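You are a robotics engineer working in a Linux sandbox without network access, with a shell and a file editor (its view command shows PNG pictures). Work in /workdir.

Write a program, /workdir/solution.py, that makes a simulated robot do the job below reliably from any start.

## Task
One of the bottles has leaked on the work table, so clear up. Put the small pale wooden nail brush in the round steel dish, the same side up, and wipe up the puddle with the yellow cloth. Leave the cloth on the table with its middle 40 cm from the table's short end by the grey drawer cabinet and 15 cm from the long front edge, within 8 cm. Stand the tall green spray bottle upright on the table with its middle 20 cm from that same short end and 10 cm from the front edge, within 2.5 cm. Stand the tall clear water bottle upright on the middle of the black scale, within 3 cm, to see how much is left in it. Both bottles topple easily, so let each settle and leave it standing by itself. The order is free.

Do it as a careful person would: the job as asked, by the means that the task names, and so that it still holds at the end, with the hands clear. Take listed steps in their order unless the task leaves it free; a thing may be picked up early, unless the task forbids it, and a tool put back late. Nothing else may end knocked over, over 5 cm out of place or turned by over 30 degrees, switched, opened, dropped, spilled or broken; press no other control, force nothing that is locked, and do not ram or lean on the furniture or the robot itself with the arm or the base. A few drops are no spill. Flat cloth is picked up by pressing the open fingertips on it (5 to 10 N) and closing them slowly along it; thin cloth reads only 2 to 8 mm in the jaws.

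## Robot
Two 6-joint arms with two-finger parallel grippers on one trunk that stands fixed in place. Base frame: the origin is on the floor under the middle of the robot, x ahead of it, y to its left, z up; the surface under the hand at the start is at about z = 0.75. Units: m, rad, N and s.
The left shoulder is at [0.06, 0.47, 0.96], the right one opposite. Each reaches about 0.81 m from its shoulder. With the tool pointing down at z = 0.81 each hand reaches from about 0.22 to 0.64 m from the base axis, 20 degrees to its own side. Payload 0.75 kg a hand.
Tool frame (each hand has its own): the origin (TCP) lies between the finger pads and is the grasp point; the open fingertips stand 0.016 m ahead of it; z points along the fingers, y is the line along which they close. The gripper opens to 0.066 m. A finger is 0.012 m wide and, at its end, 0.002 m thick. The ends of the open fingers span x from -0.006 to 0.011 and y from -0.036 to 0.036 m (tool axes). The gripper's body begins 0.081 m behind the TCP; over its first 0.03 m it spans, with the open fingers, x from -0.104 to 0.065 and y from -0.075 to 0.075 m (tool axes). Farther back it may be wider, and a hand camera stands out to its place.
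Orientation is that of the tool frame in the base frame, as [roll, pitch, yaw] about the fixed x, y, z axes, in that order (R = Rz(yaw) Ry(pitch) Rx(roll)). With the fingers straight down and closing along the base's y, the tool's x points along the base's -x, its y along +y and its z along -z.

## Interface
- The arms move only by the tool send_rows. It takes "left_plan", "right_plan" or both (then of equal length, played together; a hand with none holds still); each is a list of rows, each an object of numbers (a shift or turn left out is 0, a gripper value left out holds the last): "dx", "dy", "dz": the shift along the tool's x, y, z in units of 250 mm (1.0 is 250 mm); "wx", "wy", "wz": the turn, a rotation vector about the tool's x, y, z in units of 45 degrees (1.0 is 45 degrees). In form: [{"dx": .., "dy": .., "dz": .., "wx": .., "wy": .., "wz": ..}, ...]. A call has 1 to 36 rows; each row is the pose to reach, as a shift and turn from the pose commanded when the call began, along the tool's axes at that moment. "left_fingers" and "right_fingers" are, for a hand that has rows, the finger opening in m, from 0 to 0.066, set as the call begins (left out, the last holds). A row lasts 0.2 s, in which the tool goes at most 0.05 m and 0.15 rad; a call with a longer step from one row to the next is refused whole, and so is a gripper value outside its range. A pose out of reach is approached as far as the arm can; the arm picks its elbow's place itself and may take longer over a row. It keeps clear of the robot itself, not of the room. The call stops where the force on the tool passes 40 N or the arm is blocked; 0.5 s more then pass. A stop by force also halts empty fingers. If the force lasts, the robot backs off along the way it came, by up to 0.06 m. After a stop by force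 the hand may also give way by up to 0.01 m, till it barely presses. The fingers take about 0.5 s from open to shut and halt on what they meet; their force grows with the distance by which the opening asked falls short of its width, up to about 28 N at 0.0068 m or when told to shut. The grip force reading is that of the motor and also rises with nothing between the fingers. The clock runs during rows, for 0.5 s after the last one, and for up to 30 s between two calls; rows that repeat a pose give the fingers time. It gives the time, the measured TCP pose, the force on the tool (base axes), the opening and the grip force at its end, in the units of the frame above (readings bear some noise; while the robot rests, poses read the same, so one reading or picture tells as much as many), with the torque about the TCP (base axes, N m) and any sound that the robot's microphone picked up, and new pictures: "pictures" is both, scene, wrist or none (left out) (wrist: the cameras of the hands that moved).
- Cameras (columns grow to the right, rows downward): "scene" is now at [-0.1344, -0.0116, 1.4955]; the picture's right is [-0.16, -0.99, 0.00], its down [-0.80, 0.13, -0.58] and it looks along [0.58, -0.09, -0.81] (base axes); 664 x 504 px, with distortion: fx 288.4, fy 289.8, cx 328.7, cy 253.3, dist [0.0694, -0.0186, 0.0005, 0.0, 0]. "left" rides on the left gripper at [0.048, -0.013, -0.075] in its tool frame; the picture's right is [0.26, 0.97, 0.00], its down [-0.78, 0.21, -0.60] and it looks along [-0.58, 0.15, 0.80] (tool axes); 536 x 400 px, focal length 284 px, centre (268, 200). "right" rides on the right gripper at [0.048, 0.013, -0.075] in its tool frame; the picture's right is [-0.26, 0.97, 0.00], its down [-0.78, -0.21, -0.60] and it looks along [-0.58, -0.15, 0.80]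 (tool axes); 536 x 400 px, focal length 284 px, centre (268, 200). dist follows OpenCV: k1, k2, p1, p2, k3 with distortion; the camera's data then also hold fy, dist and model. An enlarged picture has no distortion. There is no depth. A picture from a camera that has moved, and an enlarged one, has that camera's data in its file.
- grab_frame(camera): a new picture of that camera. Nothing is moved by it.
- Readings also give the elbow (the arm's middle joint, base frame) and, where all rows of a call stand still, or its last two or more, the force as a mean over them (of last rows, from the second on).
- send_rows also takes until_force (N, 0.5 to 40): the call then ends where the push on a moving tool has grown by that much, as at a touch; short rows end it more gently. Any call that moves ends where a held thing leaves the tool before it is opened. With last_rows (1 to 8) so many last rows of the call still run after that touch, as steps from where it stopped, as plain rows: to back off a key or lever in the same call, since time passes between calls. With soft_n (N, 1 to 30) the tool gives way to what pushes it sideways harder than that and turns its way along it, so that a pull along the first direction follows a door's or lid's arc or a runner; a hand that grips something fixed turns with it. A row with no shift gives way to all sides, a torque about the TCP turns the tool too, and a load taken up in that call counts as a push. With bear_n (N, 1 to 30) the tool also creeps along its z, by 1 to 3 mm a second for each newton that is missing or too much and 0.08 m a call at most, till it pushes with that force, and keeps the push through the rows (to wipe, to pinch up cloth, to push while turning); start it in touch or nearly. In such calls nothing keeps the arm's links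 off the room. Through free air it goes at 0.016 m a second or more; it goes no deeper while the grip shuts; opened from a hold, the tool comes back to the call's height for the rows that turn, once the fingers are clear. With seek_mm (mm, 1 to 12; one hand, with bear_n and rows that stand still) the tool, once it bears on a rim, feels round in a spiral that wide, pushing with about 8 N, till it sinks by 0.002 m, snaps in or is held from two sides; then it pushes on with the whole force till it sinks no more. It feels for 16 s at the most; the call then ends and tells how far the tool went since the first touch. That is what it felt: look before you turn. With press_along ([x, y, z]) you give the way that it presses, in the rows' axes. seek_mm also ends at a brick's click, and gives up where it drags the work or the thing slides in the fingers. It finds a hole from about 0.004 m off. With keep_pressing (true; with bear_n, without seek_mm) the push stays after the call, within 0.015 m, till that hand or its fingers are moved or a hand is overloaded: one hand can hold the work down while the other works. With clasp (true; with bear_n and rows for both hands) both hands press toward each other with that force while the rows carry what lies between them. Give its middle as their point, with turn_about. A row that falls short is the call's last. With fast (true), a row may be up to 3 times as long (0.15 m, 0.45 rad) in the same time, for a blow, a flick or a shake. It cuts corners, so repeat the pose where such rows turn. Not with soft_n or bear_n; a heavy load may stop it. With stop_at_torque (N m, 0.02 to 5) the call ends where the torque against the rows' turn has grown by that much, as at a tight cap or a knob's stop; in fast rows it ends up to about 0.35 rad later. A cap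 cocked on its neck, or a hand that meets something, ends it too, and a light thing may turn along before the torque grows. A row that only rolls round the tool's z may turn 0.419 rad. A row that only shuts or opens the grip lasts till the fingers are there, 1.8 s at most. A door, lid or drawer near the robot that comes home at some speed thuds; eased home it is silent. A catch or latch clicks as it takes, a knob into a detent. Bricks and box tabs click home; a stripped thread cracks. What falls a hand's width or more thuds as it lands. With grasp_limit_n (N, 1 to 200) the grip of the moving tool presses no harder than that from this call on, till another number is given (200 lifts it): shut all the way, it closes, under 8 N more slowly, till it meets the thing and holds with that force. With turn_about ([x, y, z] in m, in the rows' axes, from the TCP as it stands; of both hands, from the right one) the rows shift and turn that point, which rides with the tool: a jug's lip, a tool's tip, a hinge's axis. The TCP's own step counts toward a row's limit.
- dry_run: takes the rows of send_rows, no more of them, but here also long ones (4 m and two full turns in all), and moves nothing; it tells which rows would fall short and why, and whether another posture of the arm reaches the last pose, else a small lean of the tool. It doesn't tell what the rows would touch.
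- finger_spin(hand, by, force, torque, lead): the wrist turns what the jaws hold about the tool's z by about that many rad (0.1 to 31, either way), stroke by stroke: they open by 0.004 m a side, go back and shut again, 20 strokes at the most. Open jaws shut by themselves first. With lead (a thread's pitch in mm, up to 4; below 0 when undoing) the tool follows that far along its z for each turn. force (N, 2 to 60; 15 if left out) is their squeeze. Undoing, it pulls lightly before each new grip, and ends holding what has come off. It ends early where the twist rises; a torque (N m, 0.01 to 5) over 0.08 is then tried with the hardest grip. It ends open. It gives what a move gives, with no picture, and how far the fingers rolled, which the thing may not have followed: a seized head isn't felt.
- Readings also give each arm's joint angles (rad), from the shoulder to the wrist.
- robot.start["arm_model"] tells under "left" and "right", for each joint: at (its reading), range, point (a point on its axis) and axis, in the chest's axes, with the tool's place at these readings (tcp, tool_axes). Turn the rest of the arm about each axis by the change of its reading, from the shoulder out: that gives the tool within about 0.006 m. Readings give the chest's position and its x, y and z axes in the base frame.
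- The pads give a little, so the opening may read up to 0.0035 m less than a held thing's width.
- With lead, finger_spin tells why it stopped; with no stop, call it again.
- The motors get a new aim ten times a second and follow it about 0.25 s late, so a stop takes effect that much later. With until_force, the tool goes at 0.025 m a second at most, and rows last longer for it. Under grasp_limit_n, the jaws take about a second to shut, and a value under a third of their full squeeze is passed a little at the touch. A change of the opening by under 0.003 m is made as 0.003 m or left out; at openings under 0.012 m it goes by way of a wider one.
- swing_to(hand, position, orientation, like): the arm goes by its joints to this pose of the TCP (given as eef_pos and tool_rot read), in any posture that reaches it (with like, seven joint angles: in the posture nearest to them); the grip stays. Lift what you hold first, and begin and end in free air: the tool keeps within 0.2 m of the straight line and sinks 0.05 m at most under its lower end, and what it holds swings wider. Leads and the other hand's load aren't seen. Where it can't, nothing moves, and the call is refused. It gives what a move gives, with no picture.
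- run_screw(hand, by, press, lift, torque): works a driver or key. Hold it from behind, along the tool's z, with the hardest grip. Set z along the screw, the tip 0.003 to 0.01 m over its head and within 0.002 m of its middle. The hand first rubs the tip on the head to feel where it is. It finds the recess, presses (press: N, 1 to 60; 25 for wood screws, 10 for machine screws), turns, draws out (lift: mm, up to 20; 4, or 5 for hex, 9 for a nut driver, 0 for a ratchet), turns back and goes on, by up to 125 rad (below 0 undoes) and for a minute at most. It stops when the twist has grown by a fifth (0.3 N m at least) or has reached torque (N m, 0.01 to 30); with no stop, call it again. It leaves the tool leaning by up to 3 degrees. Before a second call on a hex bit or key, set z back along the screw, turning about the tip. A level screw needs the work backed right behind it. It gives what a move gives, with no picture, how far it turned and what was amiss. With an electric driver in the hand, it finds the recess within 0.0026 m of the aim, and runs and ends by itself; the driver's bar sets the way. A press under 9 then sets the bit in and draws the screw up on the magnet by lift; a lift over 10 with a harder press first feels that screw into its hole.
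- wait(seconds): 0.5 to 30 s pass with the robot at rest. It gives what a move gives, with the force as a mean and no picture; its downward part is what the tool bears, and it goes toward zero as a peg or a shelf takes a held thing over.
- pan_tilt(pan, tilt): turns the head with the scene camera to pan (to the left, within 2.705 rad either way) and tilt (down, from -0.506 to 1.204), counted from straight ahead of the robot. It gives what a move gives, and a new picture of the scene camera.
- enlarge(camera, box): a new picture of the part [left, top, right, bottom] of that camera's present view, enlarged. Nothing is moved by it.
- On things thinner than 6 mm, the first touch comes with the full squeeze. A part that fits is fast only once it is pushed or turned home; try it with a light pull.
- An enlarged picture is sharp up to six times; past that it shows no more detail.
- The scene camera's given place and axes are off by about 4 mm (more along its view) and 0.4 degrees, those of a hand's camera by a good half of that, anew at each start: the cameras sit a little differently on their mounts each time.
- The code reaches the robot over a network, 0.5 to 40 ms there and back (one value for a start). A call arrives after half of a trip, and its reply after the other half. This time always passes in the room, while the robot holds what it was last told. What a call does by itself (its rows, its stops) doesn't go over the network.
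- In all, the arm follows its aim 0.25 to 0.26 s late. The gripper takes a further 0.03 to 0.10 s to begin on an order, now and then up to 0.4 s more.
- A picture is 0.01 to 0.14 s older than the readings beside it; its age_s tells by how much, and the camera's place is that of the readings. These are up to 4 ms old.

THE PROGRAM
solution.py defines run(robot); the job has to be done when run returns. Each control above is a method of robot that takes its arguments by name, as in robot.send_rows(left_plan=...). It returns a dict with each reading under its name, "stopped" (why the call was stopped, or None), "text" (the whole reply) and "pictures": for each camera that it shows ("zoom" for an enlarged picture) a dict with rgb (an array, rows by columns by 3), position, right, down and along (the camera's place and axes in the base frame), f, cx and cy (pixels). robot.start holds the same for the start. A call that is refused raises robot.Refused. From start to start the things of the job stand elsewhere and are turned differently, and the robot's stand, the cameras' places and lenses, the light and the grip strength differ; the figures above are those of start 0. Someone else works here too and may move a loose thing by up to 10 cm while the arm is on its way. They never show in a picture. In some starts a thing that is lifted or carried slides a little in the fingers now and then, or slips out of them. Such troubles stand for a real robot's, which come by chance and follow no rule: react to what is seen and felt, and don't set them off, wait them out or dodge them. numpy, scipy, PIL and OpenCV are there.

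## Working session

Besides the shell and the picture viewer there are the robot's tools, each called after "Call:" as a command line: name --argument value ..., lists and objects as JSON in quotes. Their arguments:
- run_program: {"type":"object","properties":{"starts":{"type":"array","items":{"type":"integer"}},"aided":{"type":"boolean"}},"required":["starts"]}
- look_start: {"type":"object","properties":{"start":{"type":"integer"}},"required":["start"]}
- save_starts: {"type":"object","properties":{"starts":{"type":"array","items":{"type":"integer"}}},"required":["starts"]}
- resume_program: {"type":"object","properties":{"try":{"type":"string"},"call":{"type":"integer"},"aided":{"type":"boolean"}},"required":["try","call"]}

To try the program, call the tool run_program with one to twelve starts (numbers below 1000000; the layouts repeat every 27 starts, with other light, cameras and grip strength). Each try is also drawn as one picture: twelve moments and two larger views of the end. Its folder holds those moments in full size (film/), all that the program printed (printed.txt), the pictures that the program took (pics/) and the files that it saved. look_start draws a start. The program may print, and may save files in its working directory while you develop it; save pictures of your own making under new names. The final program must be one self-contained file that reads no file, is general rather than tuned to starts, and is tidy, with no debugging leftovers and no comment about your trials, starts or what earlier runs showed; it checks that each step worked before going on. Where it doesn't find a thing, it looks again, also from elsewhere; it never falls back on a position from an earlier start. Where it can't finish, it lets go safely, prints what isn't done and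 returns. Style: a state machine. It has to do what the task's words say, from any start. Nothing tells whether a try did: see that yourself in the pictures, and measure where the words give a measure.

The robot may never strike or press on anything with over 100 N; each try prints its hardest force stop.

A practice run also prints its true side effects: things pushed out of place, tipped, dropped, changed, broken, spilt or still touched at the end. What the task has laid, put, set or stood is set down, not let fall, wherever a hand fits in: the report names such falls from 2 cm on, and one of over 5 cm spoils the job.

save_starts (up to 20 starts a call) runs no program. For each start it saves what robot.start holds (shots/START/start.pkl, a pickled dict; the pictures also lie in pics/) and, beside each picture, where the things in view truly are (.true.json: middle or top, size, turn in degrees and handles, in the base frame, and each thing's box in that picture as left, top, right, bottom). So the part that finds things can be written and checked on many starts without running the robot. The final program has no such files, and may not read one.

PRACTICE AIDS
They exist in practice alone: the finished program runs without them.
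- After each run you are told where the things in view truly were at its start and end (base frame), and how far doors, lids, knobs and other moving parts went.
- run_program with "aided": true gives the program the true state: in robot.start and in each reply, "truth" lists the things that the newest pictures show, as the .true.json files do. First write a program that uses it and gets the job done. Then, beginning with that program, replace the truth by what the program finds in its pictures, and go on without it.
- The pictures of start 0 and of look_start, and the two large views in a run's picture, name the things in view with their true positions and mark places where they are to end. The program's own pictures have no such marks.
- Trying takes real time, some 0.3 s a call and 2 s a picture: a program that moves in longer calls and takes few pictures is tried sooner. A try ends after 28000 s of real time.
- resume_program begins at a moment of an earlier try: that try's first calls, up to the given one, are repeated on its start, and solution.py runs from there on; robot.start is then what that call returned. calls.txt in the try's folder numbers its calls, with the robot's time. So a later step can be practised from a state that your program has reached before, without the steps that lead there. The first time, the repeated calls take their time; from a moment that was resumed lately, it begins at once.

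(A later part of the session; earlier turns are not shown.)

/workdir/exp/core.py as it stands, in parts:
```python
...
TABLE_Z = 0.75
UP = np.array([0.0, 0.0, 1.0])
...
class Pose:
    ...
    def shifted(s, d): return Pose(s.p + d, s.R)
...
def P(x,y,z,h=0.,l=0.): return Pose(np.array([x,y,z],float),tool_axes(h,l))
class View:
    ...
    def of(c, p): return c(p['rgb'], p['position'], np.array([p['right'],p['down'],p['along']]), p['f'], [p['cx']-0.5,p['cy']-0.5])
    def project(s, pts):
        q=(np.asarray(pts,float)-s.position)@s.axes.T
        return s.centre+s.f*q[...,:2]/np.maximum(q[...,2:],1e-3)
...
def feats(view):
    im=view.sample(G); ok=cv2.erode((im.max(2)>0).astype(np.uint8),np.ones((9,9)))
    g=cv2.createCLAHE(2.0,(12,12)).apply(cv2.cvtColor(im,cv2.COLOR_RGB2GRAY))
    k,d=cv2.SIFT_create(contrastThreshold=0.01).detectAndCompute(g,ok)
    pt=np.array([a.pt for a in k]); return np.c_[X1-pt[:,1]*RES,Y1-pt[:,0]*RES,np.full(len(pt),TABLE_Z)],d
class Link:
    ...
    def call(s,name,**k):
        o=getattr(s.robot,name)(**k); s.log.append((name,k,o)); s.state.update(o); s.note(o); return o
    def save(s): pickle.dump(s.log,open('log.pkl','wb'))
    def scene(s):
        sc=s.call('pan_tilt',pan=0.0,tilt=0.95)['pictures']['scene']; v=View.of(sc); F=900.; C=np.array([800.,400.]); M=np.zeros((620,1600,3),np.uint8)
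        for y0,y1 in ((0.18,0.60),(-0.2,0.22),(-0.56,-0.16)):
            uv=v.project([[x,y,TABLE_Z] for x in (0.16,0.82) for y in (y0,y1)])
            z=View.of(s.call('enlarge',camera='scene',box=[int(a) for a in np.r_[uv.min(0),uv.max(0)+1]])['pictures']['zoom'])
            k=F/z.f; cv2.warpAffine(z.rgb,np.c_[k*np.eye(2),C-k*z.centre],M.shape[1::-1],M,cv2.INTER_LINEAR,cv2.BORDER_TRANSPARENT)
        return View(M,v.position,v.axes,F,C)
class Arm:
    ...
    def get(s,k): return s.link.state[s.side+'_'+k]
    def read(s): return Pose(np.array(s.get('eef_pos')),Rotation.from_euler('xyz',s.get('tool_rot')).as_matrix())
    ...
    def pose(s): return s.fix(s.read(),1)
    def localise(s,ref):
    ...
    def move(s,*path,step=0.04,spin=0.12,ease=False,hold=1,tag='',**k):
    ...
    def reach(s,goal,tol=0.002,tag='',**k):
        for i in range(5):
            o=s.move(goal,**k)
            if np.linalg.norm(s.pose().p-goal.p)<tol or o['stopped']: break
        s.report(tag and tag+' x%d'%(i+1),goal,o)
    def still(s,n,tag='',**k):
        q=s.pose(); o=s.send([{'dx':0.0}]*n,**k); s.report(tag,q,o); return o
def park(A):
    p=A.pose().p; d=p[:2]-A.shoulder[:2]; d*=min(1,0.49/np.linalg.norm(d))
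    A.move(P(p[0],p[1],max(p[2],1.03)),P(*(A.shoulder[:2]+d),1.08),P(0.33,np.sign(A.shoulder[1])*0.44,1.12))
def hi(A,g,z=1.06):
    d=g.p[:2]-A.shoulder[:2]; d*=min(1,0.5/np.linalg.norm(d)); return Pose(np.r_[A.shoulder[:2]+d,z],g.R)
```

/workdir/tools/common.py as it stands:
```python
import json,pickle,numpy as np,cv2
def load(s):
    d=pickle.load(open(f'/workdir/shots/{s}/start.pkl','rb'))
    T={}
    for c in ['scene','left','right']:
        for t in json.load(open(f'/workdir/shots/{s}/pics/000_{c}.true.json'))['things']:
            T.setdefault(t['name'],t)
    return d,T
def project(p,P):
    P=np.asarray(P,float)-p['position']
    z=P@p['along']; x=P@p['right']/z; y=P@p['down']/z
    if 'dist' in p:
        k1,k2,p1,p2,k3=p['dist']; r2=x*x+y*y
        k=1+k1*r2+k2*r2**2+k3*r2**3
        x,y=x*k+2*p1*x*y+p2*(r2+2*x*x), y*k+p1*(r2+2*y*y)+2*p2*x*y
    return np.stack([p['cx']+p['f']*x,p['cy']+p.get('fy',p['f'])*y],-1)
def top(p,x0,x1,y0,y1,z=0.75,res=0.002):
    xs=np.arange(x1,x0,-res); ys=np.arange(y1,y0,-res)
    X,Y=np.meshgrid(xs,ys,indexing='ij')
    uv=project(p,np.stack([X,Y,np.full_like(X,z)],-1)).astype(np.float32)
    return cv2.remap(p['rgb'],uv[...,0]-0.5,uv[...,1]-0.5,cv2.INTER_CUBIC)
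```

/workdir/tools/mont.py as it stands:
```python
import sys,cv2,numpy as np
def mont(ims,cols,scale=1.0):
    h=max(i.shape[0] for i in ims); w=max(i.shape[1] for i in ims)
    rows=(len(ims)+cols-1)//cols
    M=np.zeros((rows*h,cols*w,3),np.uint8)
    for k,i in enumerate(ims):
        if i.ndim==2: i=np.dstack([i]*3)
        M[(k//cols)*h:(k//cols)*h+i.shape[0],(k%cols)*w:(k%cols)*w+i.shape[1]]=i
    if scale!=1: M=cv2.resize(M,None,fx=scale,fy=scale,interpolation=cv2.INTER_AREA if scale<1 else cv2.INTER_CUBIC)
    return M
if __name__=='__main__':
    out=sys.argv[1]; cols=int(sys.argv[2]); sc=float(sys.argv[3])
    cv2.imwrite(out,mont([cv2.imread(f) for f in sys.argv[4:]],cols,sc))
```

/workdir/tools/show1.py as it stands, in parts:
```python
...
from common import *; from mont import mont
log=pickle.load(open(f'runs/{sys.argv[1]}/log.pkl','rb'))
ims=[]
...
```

View /workdir/runs/007_start7/film.png

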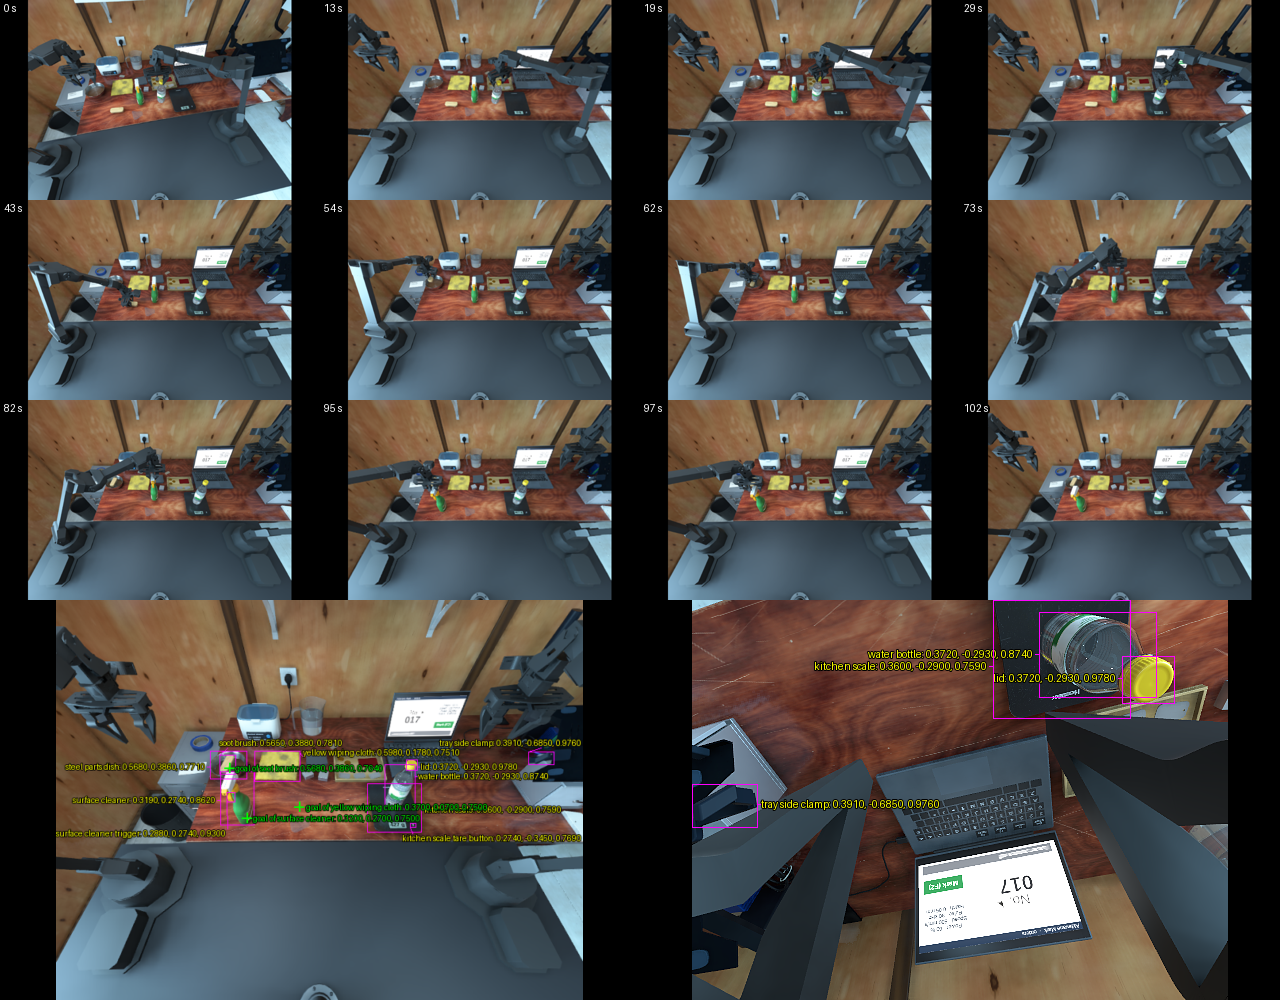

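```bash
cd /workdir && tail -3 runs/007_start7/calls.txt | cut -c1-200; cat > exp/e2.py <<'E'
def run(robot):
    L=Link(robot); T=L.T; A=Arm(L,'left')
    try:
        sc=L.scene(); ref=feats(sc); n=[0]
        def tr(name='yellow wiping cloth'):
            s=L.call('grab_frame',camera='scene')['pictures']['scene']; uv=View.of(s).project([[x,y,TABLE_Z] for x in (0.18,0.72) for y in (-0.12,0.32)])
            L.call('enlarge',camera='scene',box=[int(a) for a in np.r_[uv.min(0),uv.max(0)+1]])
            print('   truth',{k:v for k,v in T[name].items() if k not in('box','name')})
        down=lambda: list(A.read().R.T@-UP)
        g=P(0.59,0.18,0.766,-0.5,0.25)
        A.move(hi(A,g),g.shifted(0.07*UP),fingers=0.066,tag='hover'); A.localise(ref)
        A.reach(g.shifted(0.008*UP),step=0.02,tag='down')
        A.still(12,bear_n=6,press_along=down(),tag='bear',pictures='wrist'); print(L.state['text'][:200])
        A.still(10,bear_n=6,press_along=down(),fingers=0.0,grasp_limit_n=20,tag='close',pictures='wrist'); tr()
        A.still(3,fingers=0.0,grasp_limit_n=200,tag='grip')
        A.reach(g.shifted(0.015*UP),step=0.01,tol=0.004,tag='lift',pictures='wrist'); tr()
        A.move(P(0.48,0.17,0.781,-0.6,0.1),step=0.02,tag='drag'); tr()
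        A.move(P(0.40,0.07,0.781,-0.8,0.0),step=0.02,tag='drag',pictures='wrist'); tr()
        A.still(12,bear_n=5,press_along=down(),tag='bear')
        z=A.pose().p[2]
        A.move(P(0.27,0.07,z,-0.8),step=0.015,bear_n=5,press_along=down(),tag='wipe',pictures='wrist'); tr()
        z=A.pose().p[2]
        A.move(P(0.40,0.07,z,-0.8),step=0.015,bear_n=5,press_along=down(),tag='wipe',pictures='wrist'); tr()
        A.still(4,fingers=0.066,tag='open',pictures='wrist')
        A.move(P(0.40,0.07,1.04,-0.8),tag='up'); park(A); tr()
    finally: L.save()
E
cat exp/core.py exp/e2.py > solution.py
```

```text
96 102.2 s enlarge
97 102.2 s enlarge
98 102.2 s enlarge
```

Call:
resume_program --try "007_start7" --call 94 --aided true

```text
start 7: the program ran to its end; ended at 145 s after 38 calls; force stops 0; side effects: none; picture: runs/008_start7/film.png
truly, at the start (base frame, m): soot brush middle [0.346, 0.21, 0.767], turned 86.0 degrees; dish top [0.568, 0.386, 0.764], turned -79.0 degrees; yellow wiping cloth middle [0.598, 0.178, 0.751], its own corners [[0.509, 0.271, 0.751], [0.504, 0.094, 0.752], [0.681, 0.087, 0.751], [0.687, 0.264, 0.751]], 100% lying open; work table front strip top [0.35, -0.09, 0.75], turned -90.0 degrees; surface cleaner middle [0.402, 0.033, 0.862], turned 0.0 degrees; water bottle middle [0.39, -0.13, 0.856], turned -90.0 degrees; kitchen scale pan top [0.378, -0.29, 0.768], turned -90.0 degrees; lid middle [0.39, -0.13, 0.96], turned -90.0 degrees; surface cleaner trigger middle [0.371, 0.033, 0.93], turned to -0.0 degrees (shut 0.0, open 20.0); aluminium block middle [0.522, -0.025, 0.76], turned -101.0 degrees; steel tag middle [0.527, -0.117, 0.755], turned -99.0 degrees; kitchen scale middle [0.36, -0.29,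 0.759], turned -90.0 degrees; steel tag middle [0.527, -0.183, 0.755], turned -84.0 degrees; aluminium block middle [0.534, 0.043, 0.76], turned -63.0 degrees; brass disc middle [0.577, -0.107, 0.755], turned -90.0 degrees; steel tag middle [0.527, -0.249, 0.755], turned -73.0 degrees
truly, at the end (base frame, m): soot brush middle [0.565, 0.388, 0.781], turned 171.0 degrees; dish top [0.568, 0.386, 0.764], turned -79.0 degrees; yellow wiping cloth middle [0.402, 0.08, 0.756], its own corners [[0.31, 0.127, 0.751], [0.361, 0.048, 0.751], [0.495, 0.025, 0.753], [0.466, 0.142, 0.751]], 53% lying open; work table front strip top [0.35, -0.09, 0.75], turned -90.0 degrees; surface cleaner middle [0.319, 0.274, 0.862], turned 0.0 degrees; water bottle middle [0.372, -0.293, 0.874], turned -89.0 degrees; lid middle [0.372, -0.293, 0.978], turned -89.0 degrees; surface cleaner trigger middle [0.288, 0.274, 0.93], turned to -0.0 degrees (shut 0.0, open 20.0); tray side clamp middle [0.391, -0.685, 0.976], slid to 0.0 (shut 0.0, open 0.064); kitchen scale tare button middle [0.274, -0.345, 0.769], slid to -0.0 (shut 0.0, open 0.002); kitchen scale middle [0.36, -0.29, 0.759], turned -90.0 degrees; steel parts dish middle [0.568, 0.386, 0.771], turned -79.0 degrees
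truly, parts that move: surface cleaner trigger turns from 0 (shut) to 20 (open) degrees: -0 at the start, -0 to -0 on the way, -0 at the end; kitchen scale tare button slides from 0 (shut) to 2 (open) mm: -0 at the start, -0 to -0 on the way, -0 at the end; bath start button slides from 0 (shut) to 2 (open) mm: -0 at the start, -0 to -0 on the way, -0 at the end; bath lid turns from 0 (shut) to 100 (open) degrees: -0 at the start, -0 to -0 on the way, -0 at the end; tray side clamp slides from 0 (shut) to 64 (open) mm: 0 at the start, 0 to 0 on the way, 0 at the end
.1  0.   0.1] F [-8.7, 4.3, 9.7] gap 0.002 33.2 
18 lift x5 [0.5899 0.1794 0.7817] err [-0.1 -0.6  0.7] F [4.9, -2.6, -6.7] gap 0.002 32.7 
   truth {'centre': [0.595, 0.18, 0.76], 'corners': [[0.645, 0.257, 0.751], [0.514, 0.263, 0.756], [0.506, 0.136, 0.752], [0.678, 0.094, 0.751]], 'top_z': 0.788, 'own_corners': [[0.514, 0.263, 0.756], [0.506, 0.136, 0.752], [0.678, 0.094, 0.751], [0.645, 0.257, 0.751]], 'lies_open': 0.73}
21 drag [0.4837 0.1707 0.7864] err [3.7 0.7 5.4] F [8.3, -5.6, -7.2] gap 0.002 33.0 
   truth {'centre': [0.494, 0.175, 0.762], 'corners': [[0.595, 0.122, 0.751], [0.549, 0.241, 0.751], [0.409, 0.247, 0.751], [0.418, 0.109, 0.752]], 'top_z': 0.795, 'own_corners': [[0.409, 0.247, 0.751], [0.418, 0.109, 0.752], [0.595, 0.122, 0.751], [0.549, 0.241, 0.751]], 'lies_open': 0.67}
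24 drag [0.4045 0.069  0.7983] err [ 4.5 -1.  17.3] F [-12.4, 14.0, 1.2] gap 0.002 32.7 
   truth {'centre': [0.419, 0.078, 0.768], 'corners': [[0.479, 0.124, 0.751], [0.339, 0.137, 0.751], [0.373, 0.036, 0.752], [0.484, 0.001, 0.765]], 'top_z': 0.808, 'own_corners': [[0.339, 0.137, 0.751], [0.373, 0.036, 0.752], [0.511, 0.022, 0.753], [0.479, 0.124, 0.751]], 'lies_open': 0.45}
27 bear [0.4064 0.0657 0.7702] err [  1.9  -3.3 -28.1] F [-5.3, 7.1, 11.0] gap 0.002 33.6 
28 wipe [0.2812 0.0697 0.7696] err [11.2 -0.3 -0.6] F [8.6, -2.6, 9.7] gap 0.002 33.1 
   truth {'centre': [0.307, 0.079, 0.756], 'corners': [[0.396, 0.03, 0.753], [0.293, 0.151, 0.755], [0.247, 0.1, 0.764], [0.365, 0.003, 0.76]], 'top_z': 0.781, 'own_corners': [[0.314, 0.123, 0.751], [0.286, 0.05, 0.751], [0.396, 0.03, 0.753], [0.357, 0.129, 0.751]], 'lies_open': 0.38}
31 wipe [0.3812 0.0643 0.7698] err [-18.8  -5.7   0.2] F [-14.2, 9.2, 10.1] gap 0.002 32.9 
   truth {'centre': [0.393, 0.072, 0.756], 'corners': [[0.451, 0.125, 0.751], [0.306, 0.13, 0.761], [0.315, 0.071, 0.751], [0.467, 0.002, 0.751]], 'top_z': 0.781, 'own_corners': [[0.312, 0.126, 0.751], [0.356, 0.045, 0.751], [0.492, 0.027, 0.753], [0.451, 0.125, 0.751]], 'lies_open': 0.48}
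34 open [0.3802 0.0636 0.77  ] err [-1.  -0.7  0.2] F [0.5, -0.4, 0.7] gap 0.0659 0.0 
35 up [0.4055 0.0736 1.0315] err [ 5.5  3.6 -8.5] F [-16.9, 18.0, -8.7] gap 0.0661 0.1 
   truth {'centre': [0.402, 0.08, 0.756], 'corners': [[0.495, 0.025, 0.753], [0.466, 0.142, 0.751], [0.305, 0.126, 0.757], [0.353, 0.045, 0.751]], 'top_z': 0.779, 'own_corners': [[0.31, 0.127, 0.751], [0.361, 0.048, 0.751], [0.495, 0.025, 0.753], [0.466, 0.142, 0.751]], 'lies_open': 0.53}
```

```bash
cd /workdir; grep -v '^right_\|^chest\|^head\|^left' runs/008_start7/printed.txt | cut -c1-200 | head -14; cat > tools/pics.py <<'E'
import sys; sys.path.insert(0,'tools')
from common import *; from mont import mont
# run cams cols scale [from to]
log=pickle.load(open(f'runs/{sys.argv[1]}/log.pkl','rb'))
a,b=(int(sys.argv[5]),int(sys.argv[6])) if len(sys.argv)>5 else (1,9999)
ims=[]
for i,e in enumerate(log):
    if not a<=i<=b: continue
    for c,p in e[2].get('pictures',{}).items():
        if c in sys.argv[2].split(','):
            im=p['rgb'][...,::-1].copy(); cv2.putText(im,str(i),(5,25),0,0.9,(255,255,0),2); ims.append(im)
cv2.imwrite('v/a.png',mont(ims,int(sys.argv[3]),float(sys.argv[4])))
E
python tools/pics.py 008_start7 zoom,left 4 0.7 5 99
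```

```text
5 hover [0.5917 0.1811 0.8458] err [1.7 1.1 9.8] F [-19.5, 10.4, 1.8] gap 0.0661 0.2 
  loc left 35 [0.4 0.4 0.3] [ 1.2 -3.6  1. ]
8 down x2 [0.5902 0.1808 0.7734] err [ 0.2  0.8 -0.6] F [-0.6, 0.1, 3.7] gap 0.0661 0.0 
9 bear [0.5924 0.1795 0.7703] err [ 2.2 -1.3 -3.1] F [-16.0, 8.0, 10.6] gap 0.0661 0.2 
time_s: 111.9
le
10 close [0.5943 0.1792 0.7703] err [ 1.9 -0.3  0. ] F [2.9, -1.7, 9.7] gap 0.0022 20.4 
   truth {'centre': [0.6, 0.179, 0.756], 'corners': [[0.652, 0.257, 0.751], [0.523, 0.267, 0.754], [0.511, 0.14, 0.752], [0.681, 0.09, 0.751]], 'top_z': 0.777, 'own_corners': [[0.523, 0.267, 0.754], [
13 grip [0.5942 0.1792 0.7704] err [-0.1  0.   0.1] F [-8.7, 4.3, 9.7] gap 0.002 33.2 
18 lift x5 [0.5899 0.1794 0.7817] err [-0.1 -0.6  0.7] F [4.9, -2.6, -6.7] gap 0.002 32.7 
   truth {'centre': [0.595, 0.18, 0.76], 'corners': [[0.645, 0.257, 0.751], [0.514, 0.263, 0.756], [0.506, 0.136, 0.752], [0.678, 0.094, 0.751]], 'top_z': 0.788, 'own_corners': [[0.514, 0.263, 0.756],
21 drag [0.4837 0.1707 0.7864] err [3.7 0.7 5.4] F [8.3, -5.6, -7.2] gap 0.002 33.0 
   truth {'centre': [0.494, 0.175, 0.762], 'corners': [[0.595, 0.122, 0.751], [0.549, 0.241, 0.751], [0.409, 0.247, 0.751], [0.418, 0.109, 0.752]], 'top_z': 0.795, 'own_corners': [[0.409, 0.247, 0.751
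24 drag [0.4045 0.069  0.7983] err [ 4.5 -1.  17.3] F [-12.4, 14.0, 1.2] gap 0.002 32.7 
```

View /workdir/v/a.png

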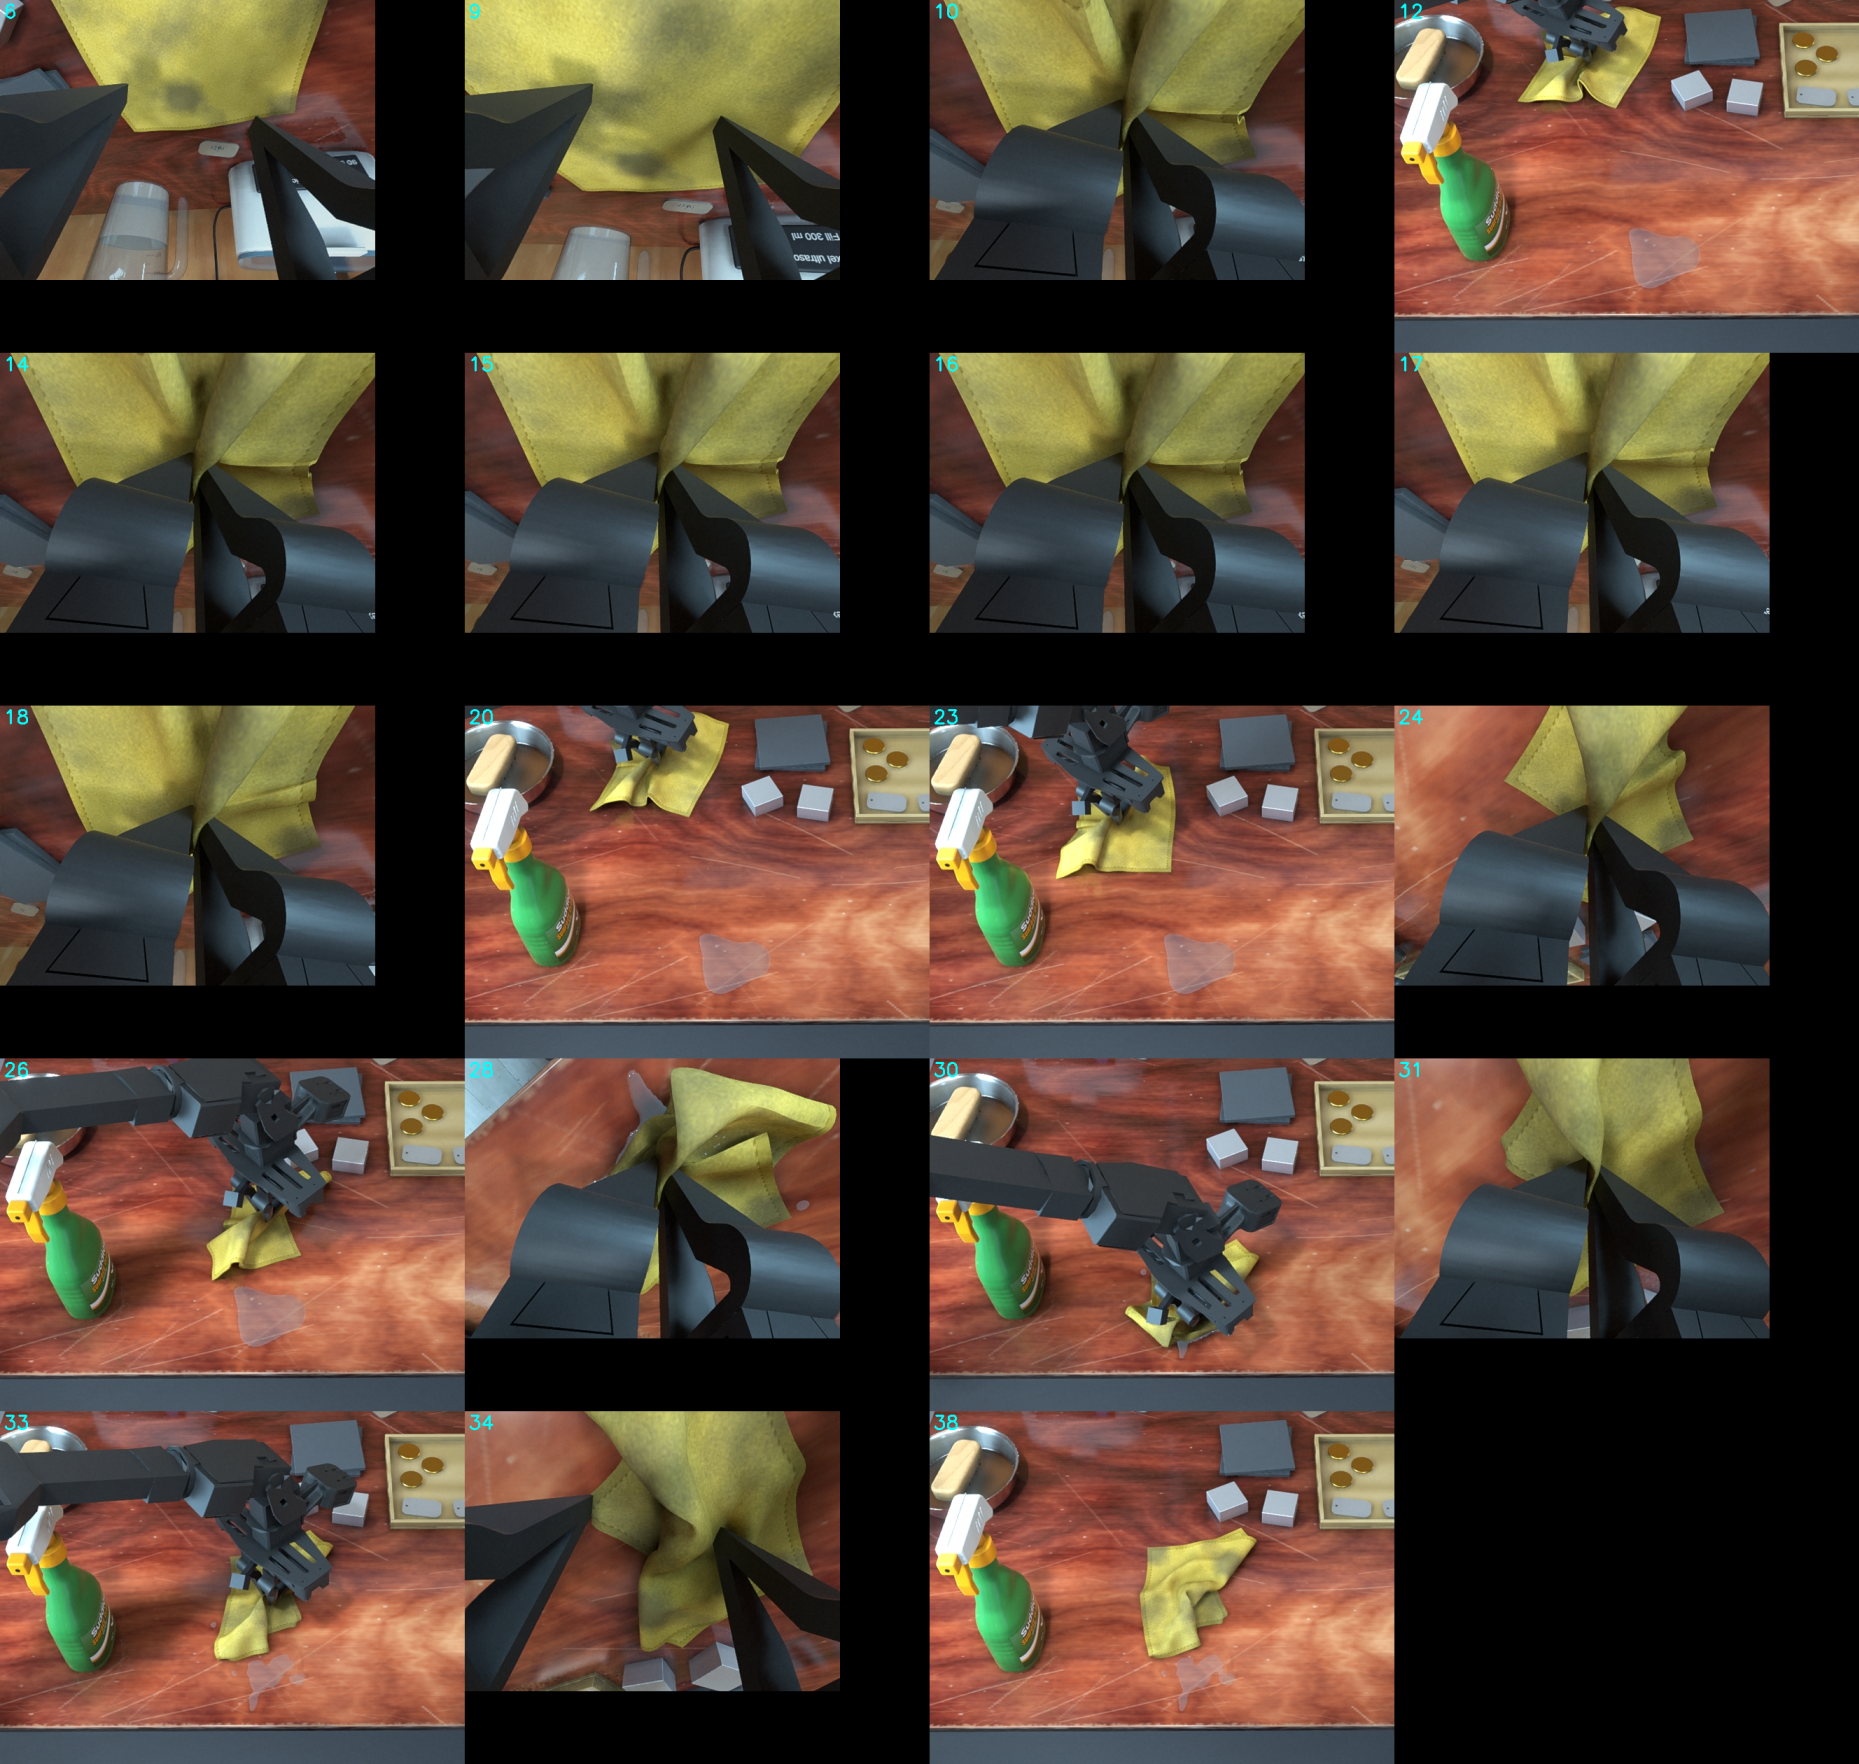

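```bash
cd /workdir && sed -n '108,122p' runs/008_start7/calls.txt | cut -c1-200; cat > exp/e3.py <<'E'
def run(robot):
    L=Link(robot); T=L.T; A=Arm(L,'left')
    try:
        def tr(name='yellow wiping cloth'):
            s=L.call('grab_frame',camera='scene')['pictures']['scene']; uv=View.of(s).project([[x,y,TABLE_Z] for x in (0.20,0.46) for y in (-0.08,0.22)])
            L.call('enlarge',camera='scene',box=[int(a) for a in np.r_[uv.min(0),uv.max(0)+1]])
        down=lambda: list(A.read().R.T@-UP)
        H=-0.8
        def away():
            p=A.pose().p
            A.move(P(p[0],p[1],0.88,H),P(0.46,0.10,0.88,H),step=0.025); tr()
        p=A.pose().p
        A.move(P(p[0],p[1],0.88,H),P(0.29,0.07,0.88,H),step=0.025,tag='over'); tr()
        A.reach(P(0.29,0.07,0.78,H),step=0.015,tol=0.004); A.still(10,bear_n=5,press_along=down(),tag='bear'); tr(); L.call('wait',seconds=5); away()
        A.move(P(0.29,0.07,0.88,H),step=0.025); A.reach(P(0.29,0.07,0.78,H),step=0.015,tol=0.004); A.still(10,bear_n=5,press_along=down(),tag='bear'); tr()
        z=A.pose().p[2]
        A.move(*[P(0.29+0.025*np.cos(a),0.07+0.025*np.sin(a),z,H) for a in np.arange(0,7.1,0.25)],step=0.008,bear_n=5,press_along=down(),tag='circle'); tr(); away()
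        A.move(P(0.29,0.07,0.88,H),step=0.025); A.reach(P(0.29,0.07,0.78,H),step=0.015,tol=0.004); A.still(10,bear_n=5,press_along=down(),tag='bear'); tr()
        z=A.pose().p[2]
        A.move(*[P(0.29+0.04*np.cos(a),0.07+0.045*np.sin(a),z,H) for a in np.arange(0,7.1,0.25)],step=0.012,bear_n=5,press_along=down(),tag='circle'); tr(); away()
    finally: L.save()
E
cat exp/core.py exp/e3.py > solution.py
```

```text
108 118.9 s send_rows
109 120.0 s send_rows
110 121.3 s send_rows
111 122.5 s send_rows
112 123.4 s send_rows
113 123.4 s grab_frame
114 123.4 s enlarge
115 125.4 s send_rows
116 125.4 s grab_frame
117 125.4 s enlarge
118 127.6 s send_rows
119 127.6 s grab_frame
120 127.6 s enlarge
121 130.5 s send_rows
122 133.2 s send_rows
```

Call:
resume_program --try "008_start7" --call 115

```text
start 7: the program ran to its end; ended at 179 s after 36 calls; force stops 0; side effects: wipe cloth is still touched; picture: runs/009_start7/film.png
truly, at the start (base frame, m): soot brush middle [0.346, 0.21, 0.767], turned 86.0 degrees; dish top [0.568, 0.386, 0.764], turned -79.0 degrees; yellow wiping cloth middle [0.598, 0.178, 0.751], its own corners [[0.509, 0.271, 0.751], [0.504, 0.094, 0.752], [0.681, 0.087, 0.751], [0.687, 0.264, 0.751]], 100% lying open; work table front strip top [0.35, -0.09, 0.75], turned -90.0 degrees; surface cleaner middle [0.402, 0.033, 0.862], turned 0.0 degrees; water bottle middle [0.39, -0.13, 0.856], turned -90.0 degrees; kitchen scale pan top [0.378, -0.29, 0.768], turned -90.0 degrees; lid middle [0.39, -0.13, 0.96], turned -90.0 degrees; surface cleaner trigger middle [0.371, 0.033, 0.93], turned to -0.0 degrees (shut 0.0, open 20.0); aluminium block middle [0.522, -0.025, 0.76], turned -101.0 degrees; steel tag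 middle [0.527, -0.117, 0.755], turned -99.0 degrees; kitchen scale middle [0.36, -0.29, 0.759], turned -90.0 degrees; steel tag middle [0.527, -0.183, 0.755], turned -84.0 degrees; aluminium block middle [0.534, 0.043, 0.76], turned -63.0 degrees; brass disc middle [0.577, -0.107, 0.755], turned -90.0 degrees; steel tag middle [0.527, -0.249, 0.755], turned -73.0 degrees
truly, at the end (base frame, m): soot brush middle [0.565, 0.388, 0.781], turned 171.0 degrees; dish top [0.568, 0.386, 0.764], turned -79.0 degrees; yellow wiping cloth middle [0.45, 0.105, 0.818], its own corners [[0.437, 0.136, 0.792], [0.4, 0.114, 0.772], [0.431, 0.079, 0.755], [0.486, 0.108, 0.773]], 20% lying open; work table front strip top [0.35, -0.09, 0.75], turned -90.0 degrees; surface cleaner middle [0.319, 0.274, 0.862], turned 0.0 degrees; water bottle middle [0.372, -0.293, 0.874], turned -89.0 degrees; aluminium block middle [0.534, 0.043, 0.76], turned -63.0 degrees; aluminium block middle [0.522, -0.025, 0.76], turned -101.0 degrees; lid middle [0.372, -0.293, 0.978], turned -89.0 degrees; slate coaster middle [0.635, 0.005, 0.759], turned -84.0 degrees; slate coaster middle [0.635, 0.005, 0.753], turned -93.0 degrees; surface cleaner trigger middle [0.288, 0.274, 0.93], turned to -0.0 degrees (shut 0.0, open 20.0); steel tag middle [0.527, -0.117, 0.755], turned -99.0 degrees; brass disc middle [0.577, -0.107, 0.755], turned -90.0 degrees; brass disc middle [0.629, -0.107, 0.755], turned -90.0 degrees; tray side clamp middle [0.391, -0.685, 0.976], slid to 0.0 (shut 0.0, open 0.064)
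truly, parts that move: surface cleaner trigger turns from 0 (shut) to 20 (open) degrees: -0 at the start, -0 to -0 on the way, -0 at the end; tray side clamp slides from 0 (shut) to 64 (open) mm: 0 at the start, 0 to 0 on the way, 0 at the end; kitchen scale tare button slides from 0 (shut) to 2 (open) mm: -0 at the start, -0 to -0 on the way, -0 at the end; bath start button slides from 0 (shut) to 2 (open) mm: -0 at the start, -0 to -0 on the way, -0 at the end; bath lid turns from 0 (shut) to 100 (open) degrees: -0 at the start, -0 to -0 on the way, -0 at the end
1 over [0.2927 0.0717 0.8796] err [ 2.7  1.7 -0.4] F [9.2, -16.0, -2.1] gap 0.002 32.9 
6 bear [0.2877 0.0685 0.7693] err [ -0.3  -0.1 -10.6] F [0.1, -0.6, 10.9] gap 0.002 33.2 
16 bear [0.2902 0.0687 0.7685] err [  0.6  -1.  -11.8] F [0.8, 1.9, 9.8] gap 0.002 33.2 
19 circle [0.3078 0.0789 0.7684] err [-1.  -7.5 -0.1] F [8.5, -15.8, 9.7] gap 0.002 32.8 
28 bear [0.2907 0.0687 0.7693] err [  0.5  -0.4 -11. ] F [-4.7, 6.3, 8.6] gap 0.002 33.0 
31 circle [0.3213 0.0927 0.7685] err [ 1.1 -6.9 -0.8] F [8.3, -15.1, 9.5] gap 0.002 33.3
```

```bash
cd /workdir; python tools/pics.py 009_start7 zoom 3 0.9
```

```text
(no output)
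```

View /workdir/v/a.png

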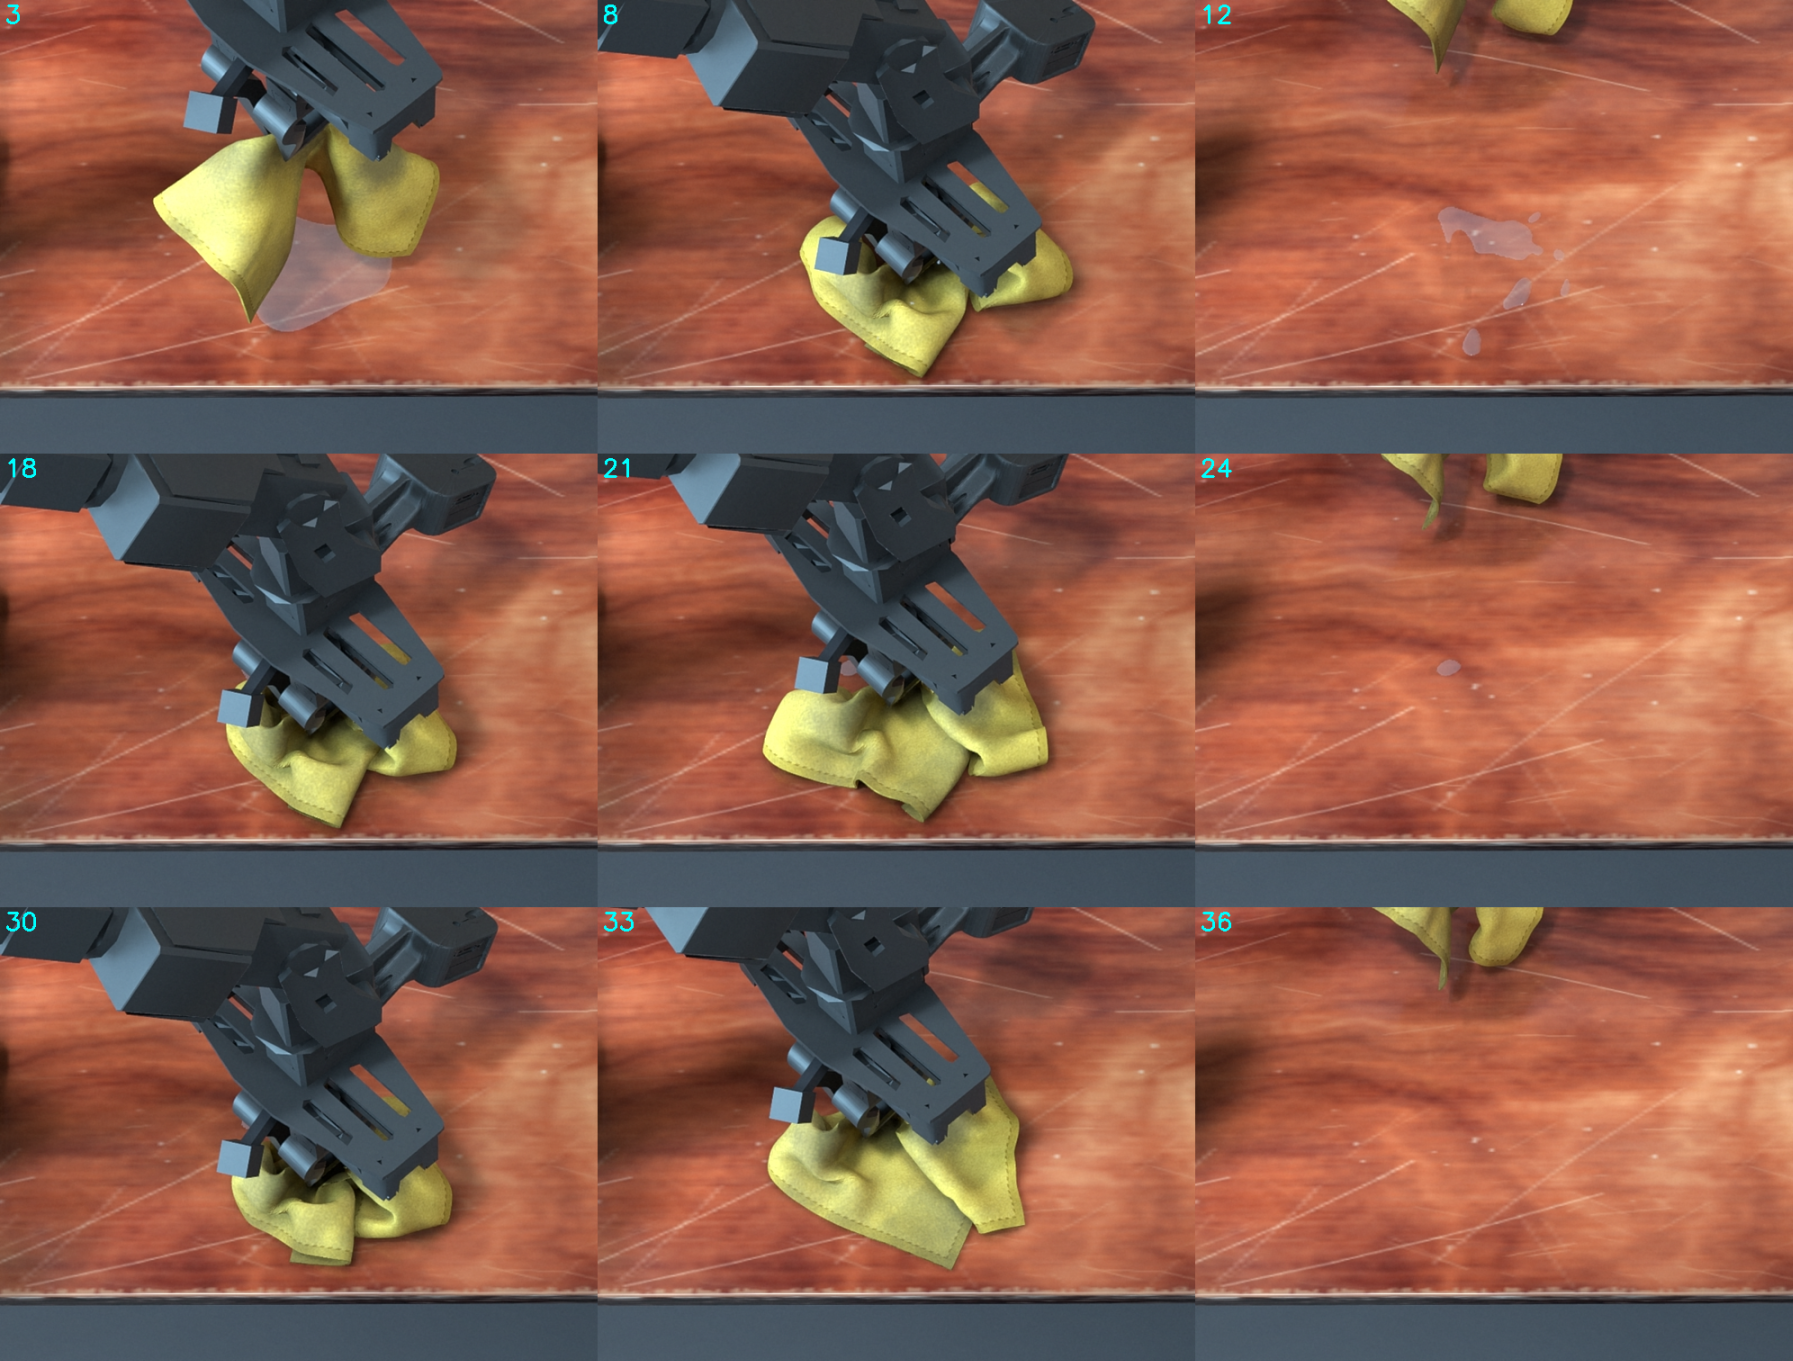

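```bash
cd /workdir; cat > tools/data.py <<'E'
import sys,glob,pickle,numpy as np,cv2
sys.path.insert(0,'/workdir/exp'); sys.path.insert(0,'/workdir/tools')
from mont import mont
def runs():
    for fn in sorted(glob.glob('/workdir/runs/006*/log.pkl')):
        yield fn.split('/')[-2], pickle.load(open(fn,'rb'))
def truth_upto(log,i):
    T={}
    for n,k,o in log[:i+1]:
        tr=o.get('truth')
        for t in (tr['things'] if isinstance(tr,dict) else tr or []): T[t['name']]=t
    return T
def mosaic(View,log):
    F=900.; C=np.array([800.,400.]); M=np.zeros((620,1600,3),np.uint8)
    for i,(n,k,o) in enumerate(log):
        if n=='enlarge':
            z=View.of(o['pictures']['zoom']); k=F/z.f; last=i
            cv2.warpAffine(z.rgb,np.c_[k*np.eye(2),C-k*z.centre],M.shape[1::-1],M,cv2.INTER_LINEAR,cv2.BORDER_TRANSPARENT)
    return View(M,z.position,z.axes,F,C),truth_upto(log,last)
E
cat > tools/col.py <<'E'
from data import *
from core import *
ims=[]
for name,log in runs():
    v,T=mosaic(View,log)
    def hsv(c,z,d=(0,0)):
        u,w=v.project([c[0]+d[0],c[1]+d[1],z]).astype(int); p=v.rgb[w-2:w+3,u-2:u+3]
        return '%3d %3d %3d'%tuple(np.median(cv2.cvtColor(p,cv2.COLOR_RGB2HSV_FULL).reshape(-1,3),0)*[360/256,1,1])
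    s=T['surface cleaner']['centre']; w=T['water bottle']['centre']; d=np.array(w[:2])-[0.39,-0.18]
    print(name[9:],'cap',hsv(w,0.966),'|cloth',hsv(T['yellow wiping cloth']['centre'],0.75,(-0.03,0.03)),'|brush',hsv(T['soot brush']['centre'],0.784),'|green',hsv(s,0.86,(-0.02,0)),'|head',hsv(s,0.975,(0,0.005)),'|noz',hsv(s,0.974,(-0.043,0)),'|tray',hsv(d+[0.6,-0.205],0.752),'|scale',hsv(d+[0.36,-0.37],0.768),'|pud',hsv(d+[0.295,0.02],0.75),'|wood',hsv(d+[0.27,0.12],0.75),hsv(d+[0.5,0.25],0.75))
    ims.append(v.rgb[60:560,250:1350,::-1])
cv2.imwrite('v/a.png',mont(ims,3,0.6))
E
python tools/col.py
```

```text
109 cap  56 200 208 |cloth  57 117 186 |brush  49  63 209 |green 143 160 149 |head 194  48 244 |noz  43 139 217 |tray  56 193 214 |scale 213  36  42 |pud  12  84 155 |wood  14 148 162   8 142 123
110 cap  57 189 225 |cloth  61  94 165 |brush  53  58 224 |green 143 148 110 |head 191  42 254 |noz  85  31 147 |tray  61 183 236 |scale 209  73  49 |pud  11  77 157 |wood  12 146 156   8 131 132
111 cap  56 197 233 |cloth  56 122 195 |brush  45  76 215 |green 140 170 178 |head 180   5 255 |noz  43 208 248 |tray  45 170 103 |scale 209  27  37 |pud   9  81 144 |wood  12 161 154   9 144 128
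112 cap  56 199 208 |cloth  56 120 168 |brush  49  65 209 |green 140 163 150 |head 191  36 239 |noz  42 188 220 |tray  47  82 131 |scale 209  47  39 |pud   8  78 130 |wood  12 161  94   5 140  45
113 cap  57 193 214 |cloth  61 111 171 |brush  54  57 209 |green 142 168 165 |head 180  28 255 |noz  45 201 235 |tray  60 157 247 |scale 203  53  48 |pud  11  77 152 |wood  12 152 154   8 138  86
114 cap  57 192 241 |cloth  61 110 187 |brush  53  57 240 |green 140 161 170 |head 182  17 254 |noz  46 193 254 |tray  57 194 239 |scale 213  44  52 |pud  12  80 161 |wood  12 160 143   9 141 112
115 cap  57 192 227 |cloth  60 109 195 |brush  53  51 228 |green 147 159 193 |head 351  84  91 |noz  68  60 246 |tray  39 200 107 |scale 212  63  50 |pud   1  62 141 |wood  12 142 160   7 133 111
116 cap  57 189 239 |cloth  59 125 213 |brush  53  62 229 |green 143 170 190 |head 180   9 254 |noz 180   1 255 |tray  40 186 108 |scale 209  41  39 |pud   8  71 148 |wood  50  70 226   9 137 116
125 cap  56 200 223 |cloth  57 111 169 |brush  47  66 221 |green 140 166 169 |head 175  17 252 |noz  43 207 242 |tray  50  70 138 |scale 205  39  40 |pud   8  72 131 |wood  12  92  99   8 138 132
127 cap  54 197 237 |cloth  54 109 185 |brush  46  63 244 |green 140 164 178 |head  90   4 250 |noz  43 191 251 |tray  54 188 234 |scale 209  33  46 |pud   7  75 147 |wood  11  85 112   9 146 117
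130 cap  57 198 228 |cloth  59 117 202 |brush  53  60 238 |green 140 164 174 |head 180   1 255 |noz  50  79 247 |tray  53  75 153 |scale 209  50  44 |pud  12  75 159 |wood  12 156 144   8 142 140
132 cap  54 197 220 |cloth  54 127 197 |brush  45  72 208 |green 142 160 181 |head 180   1 255 |noz  63  47 235 |tray  37 204 104 |scale 205  50  48 |pud  11  86 149 |wood  14 150 170   9 146 124
```

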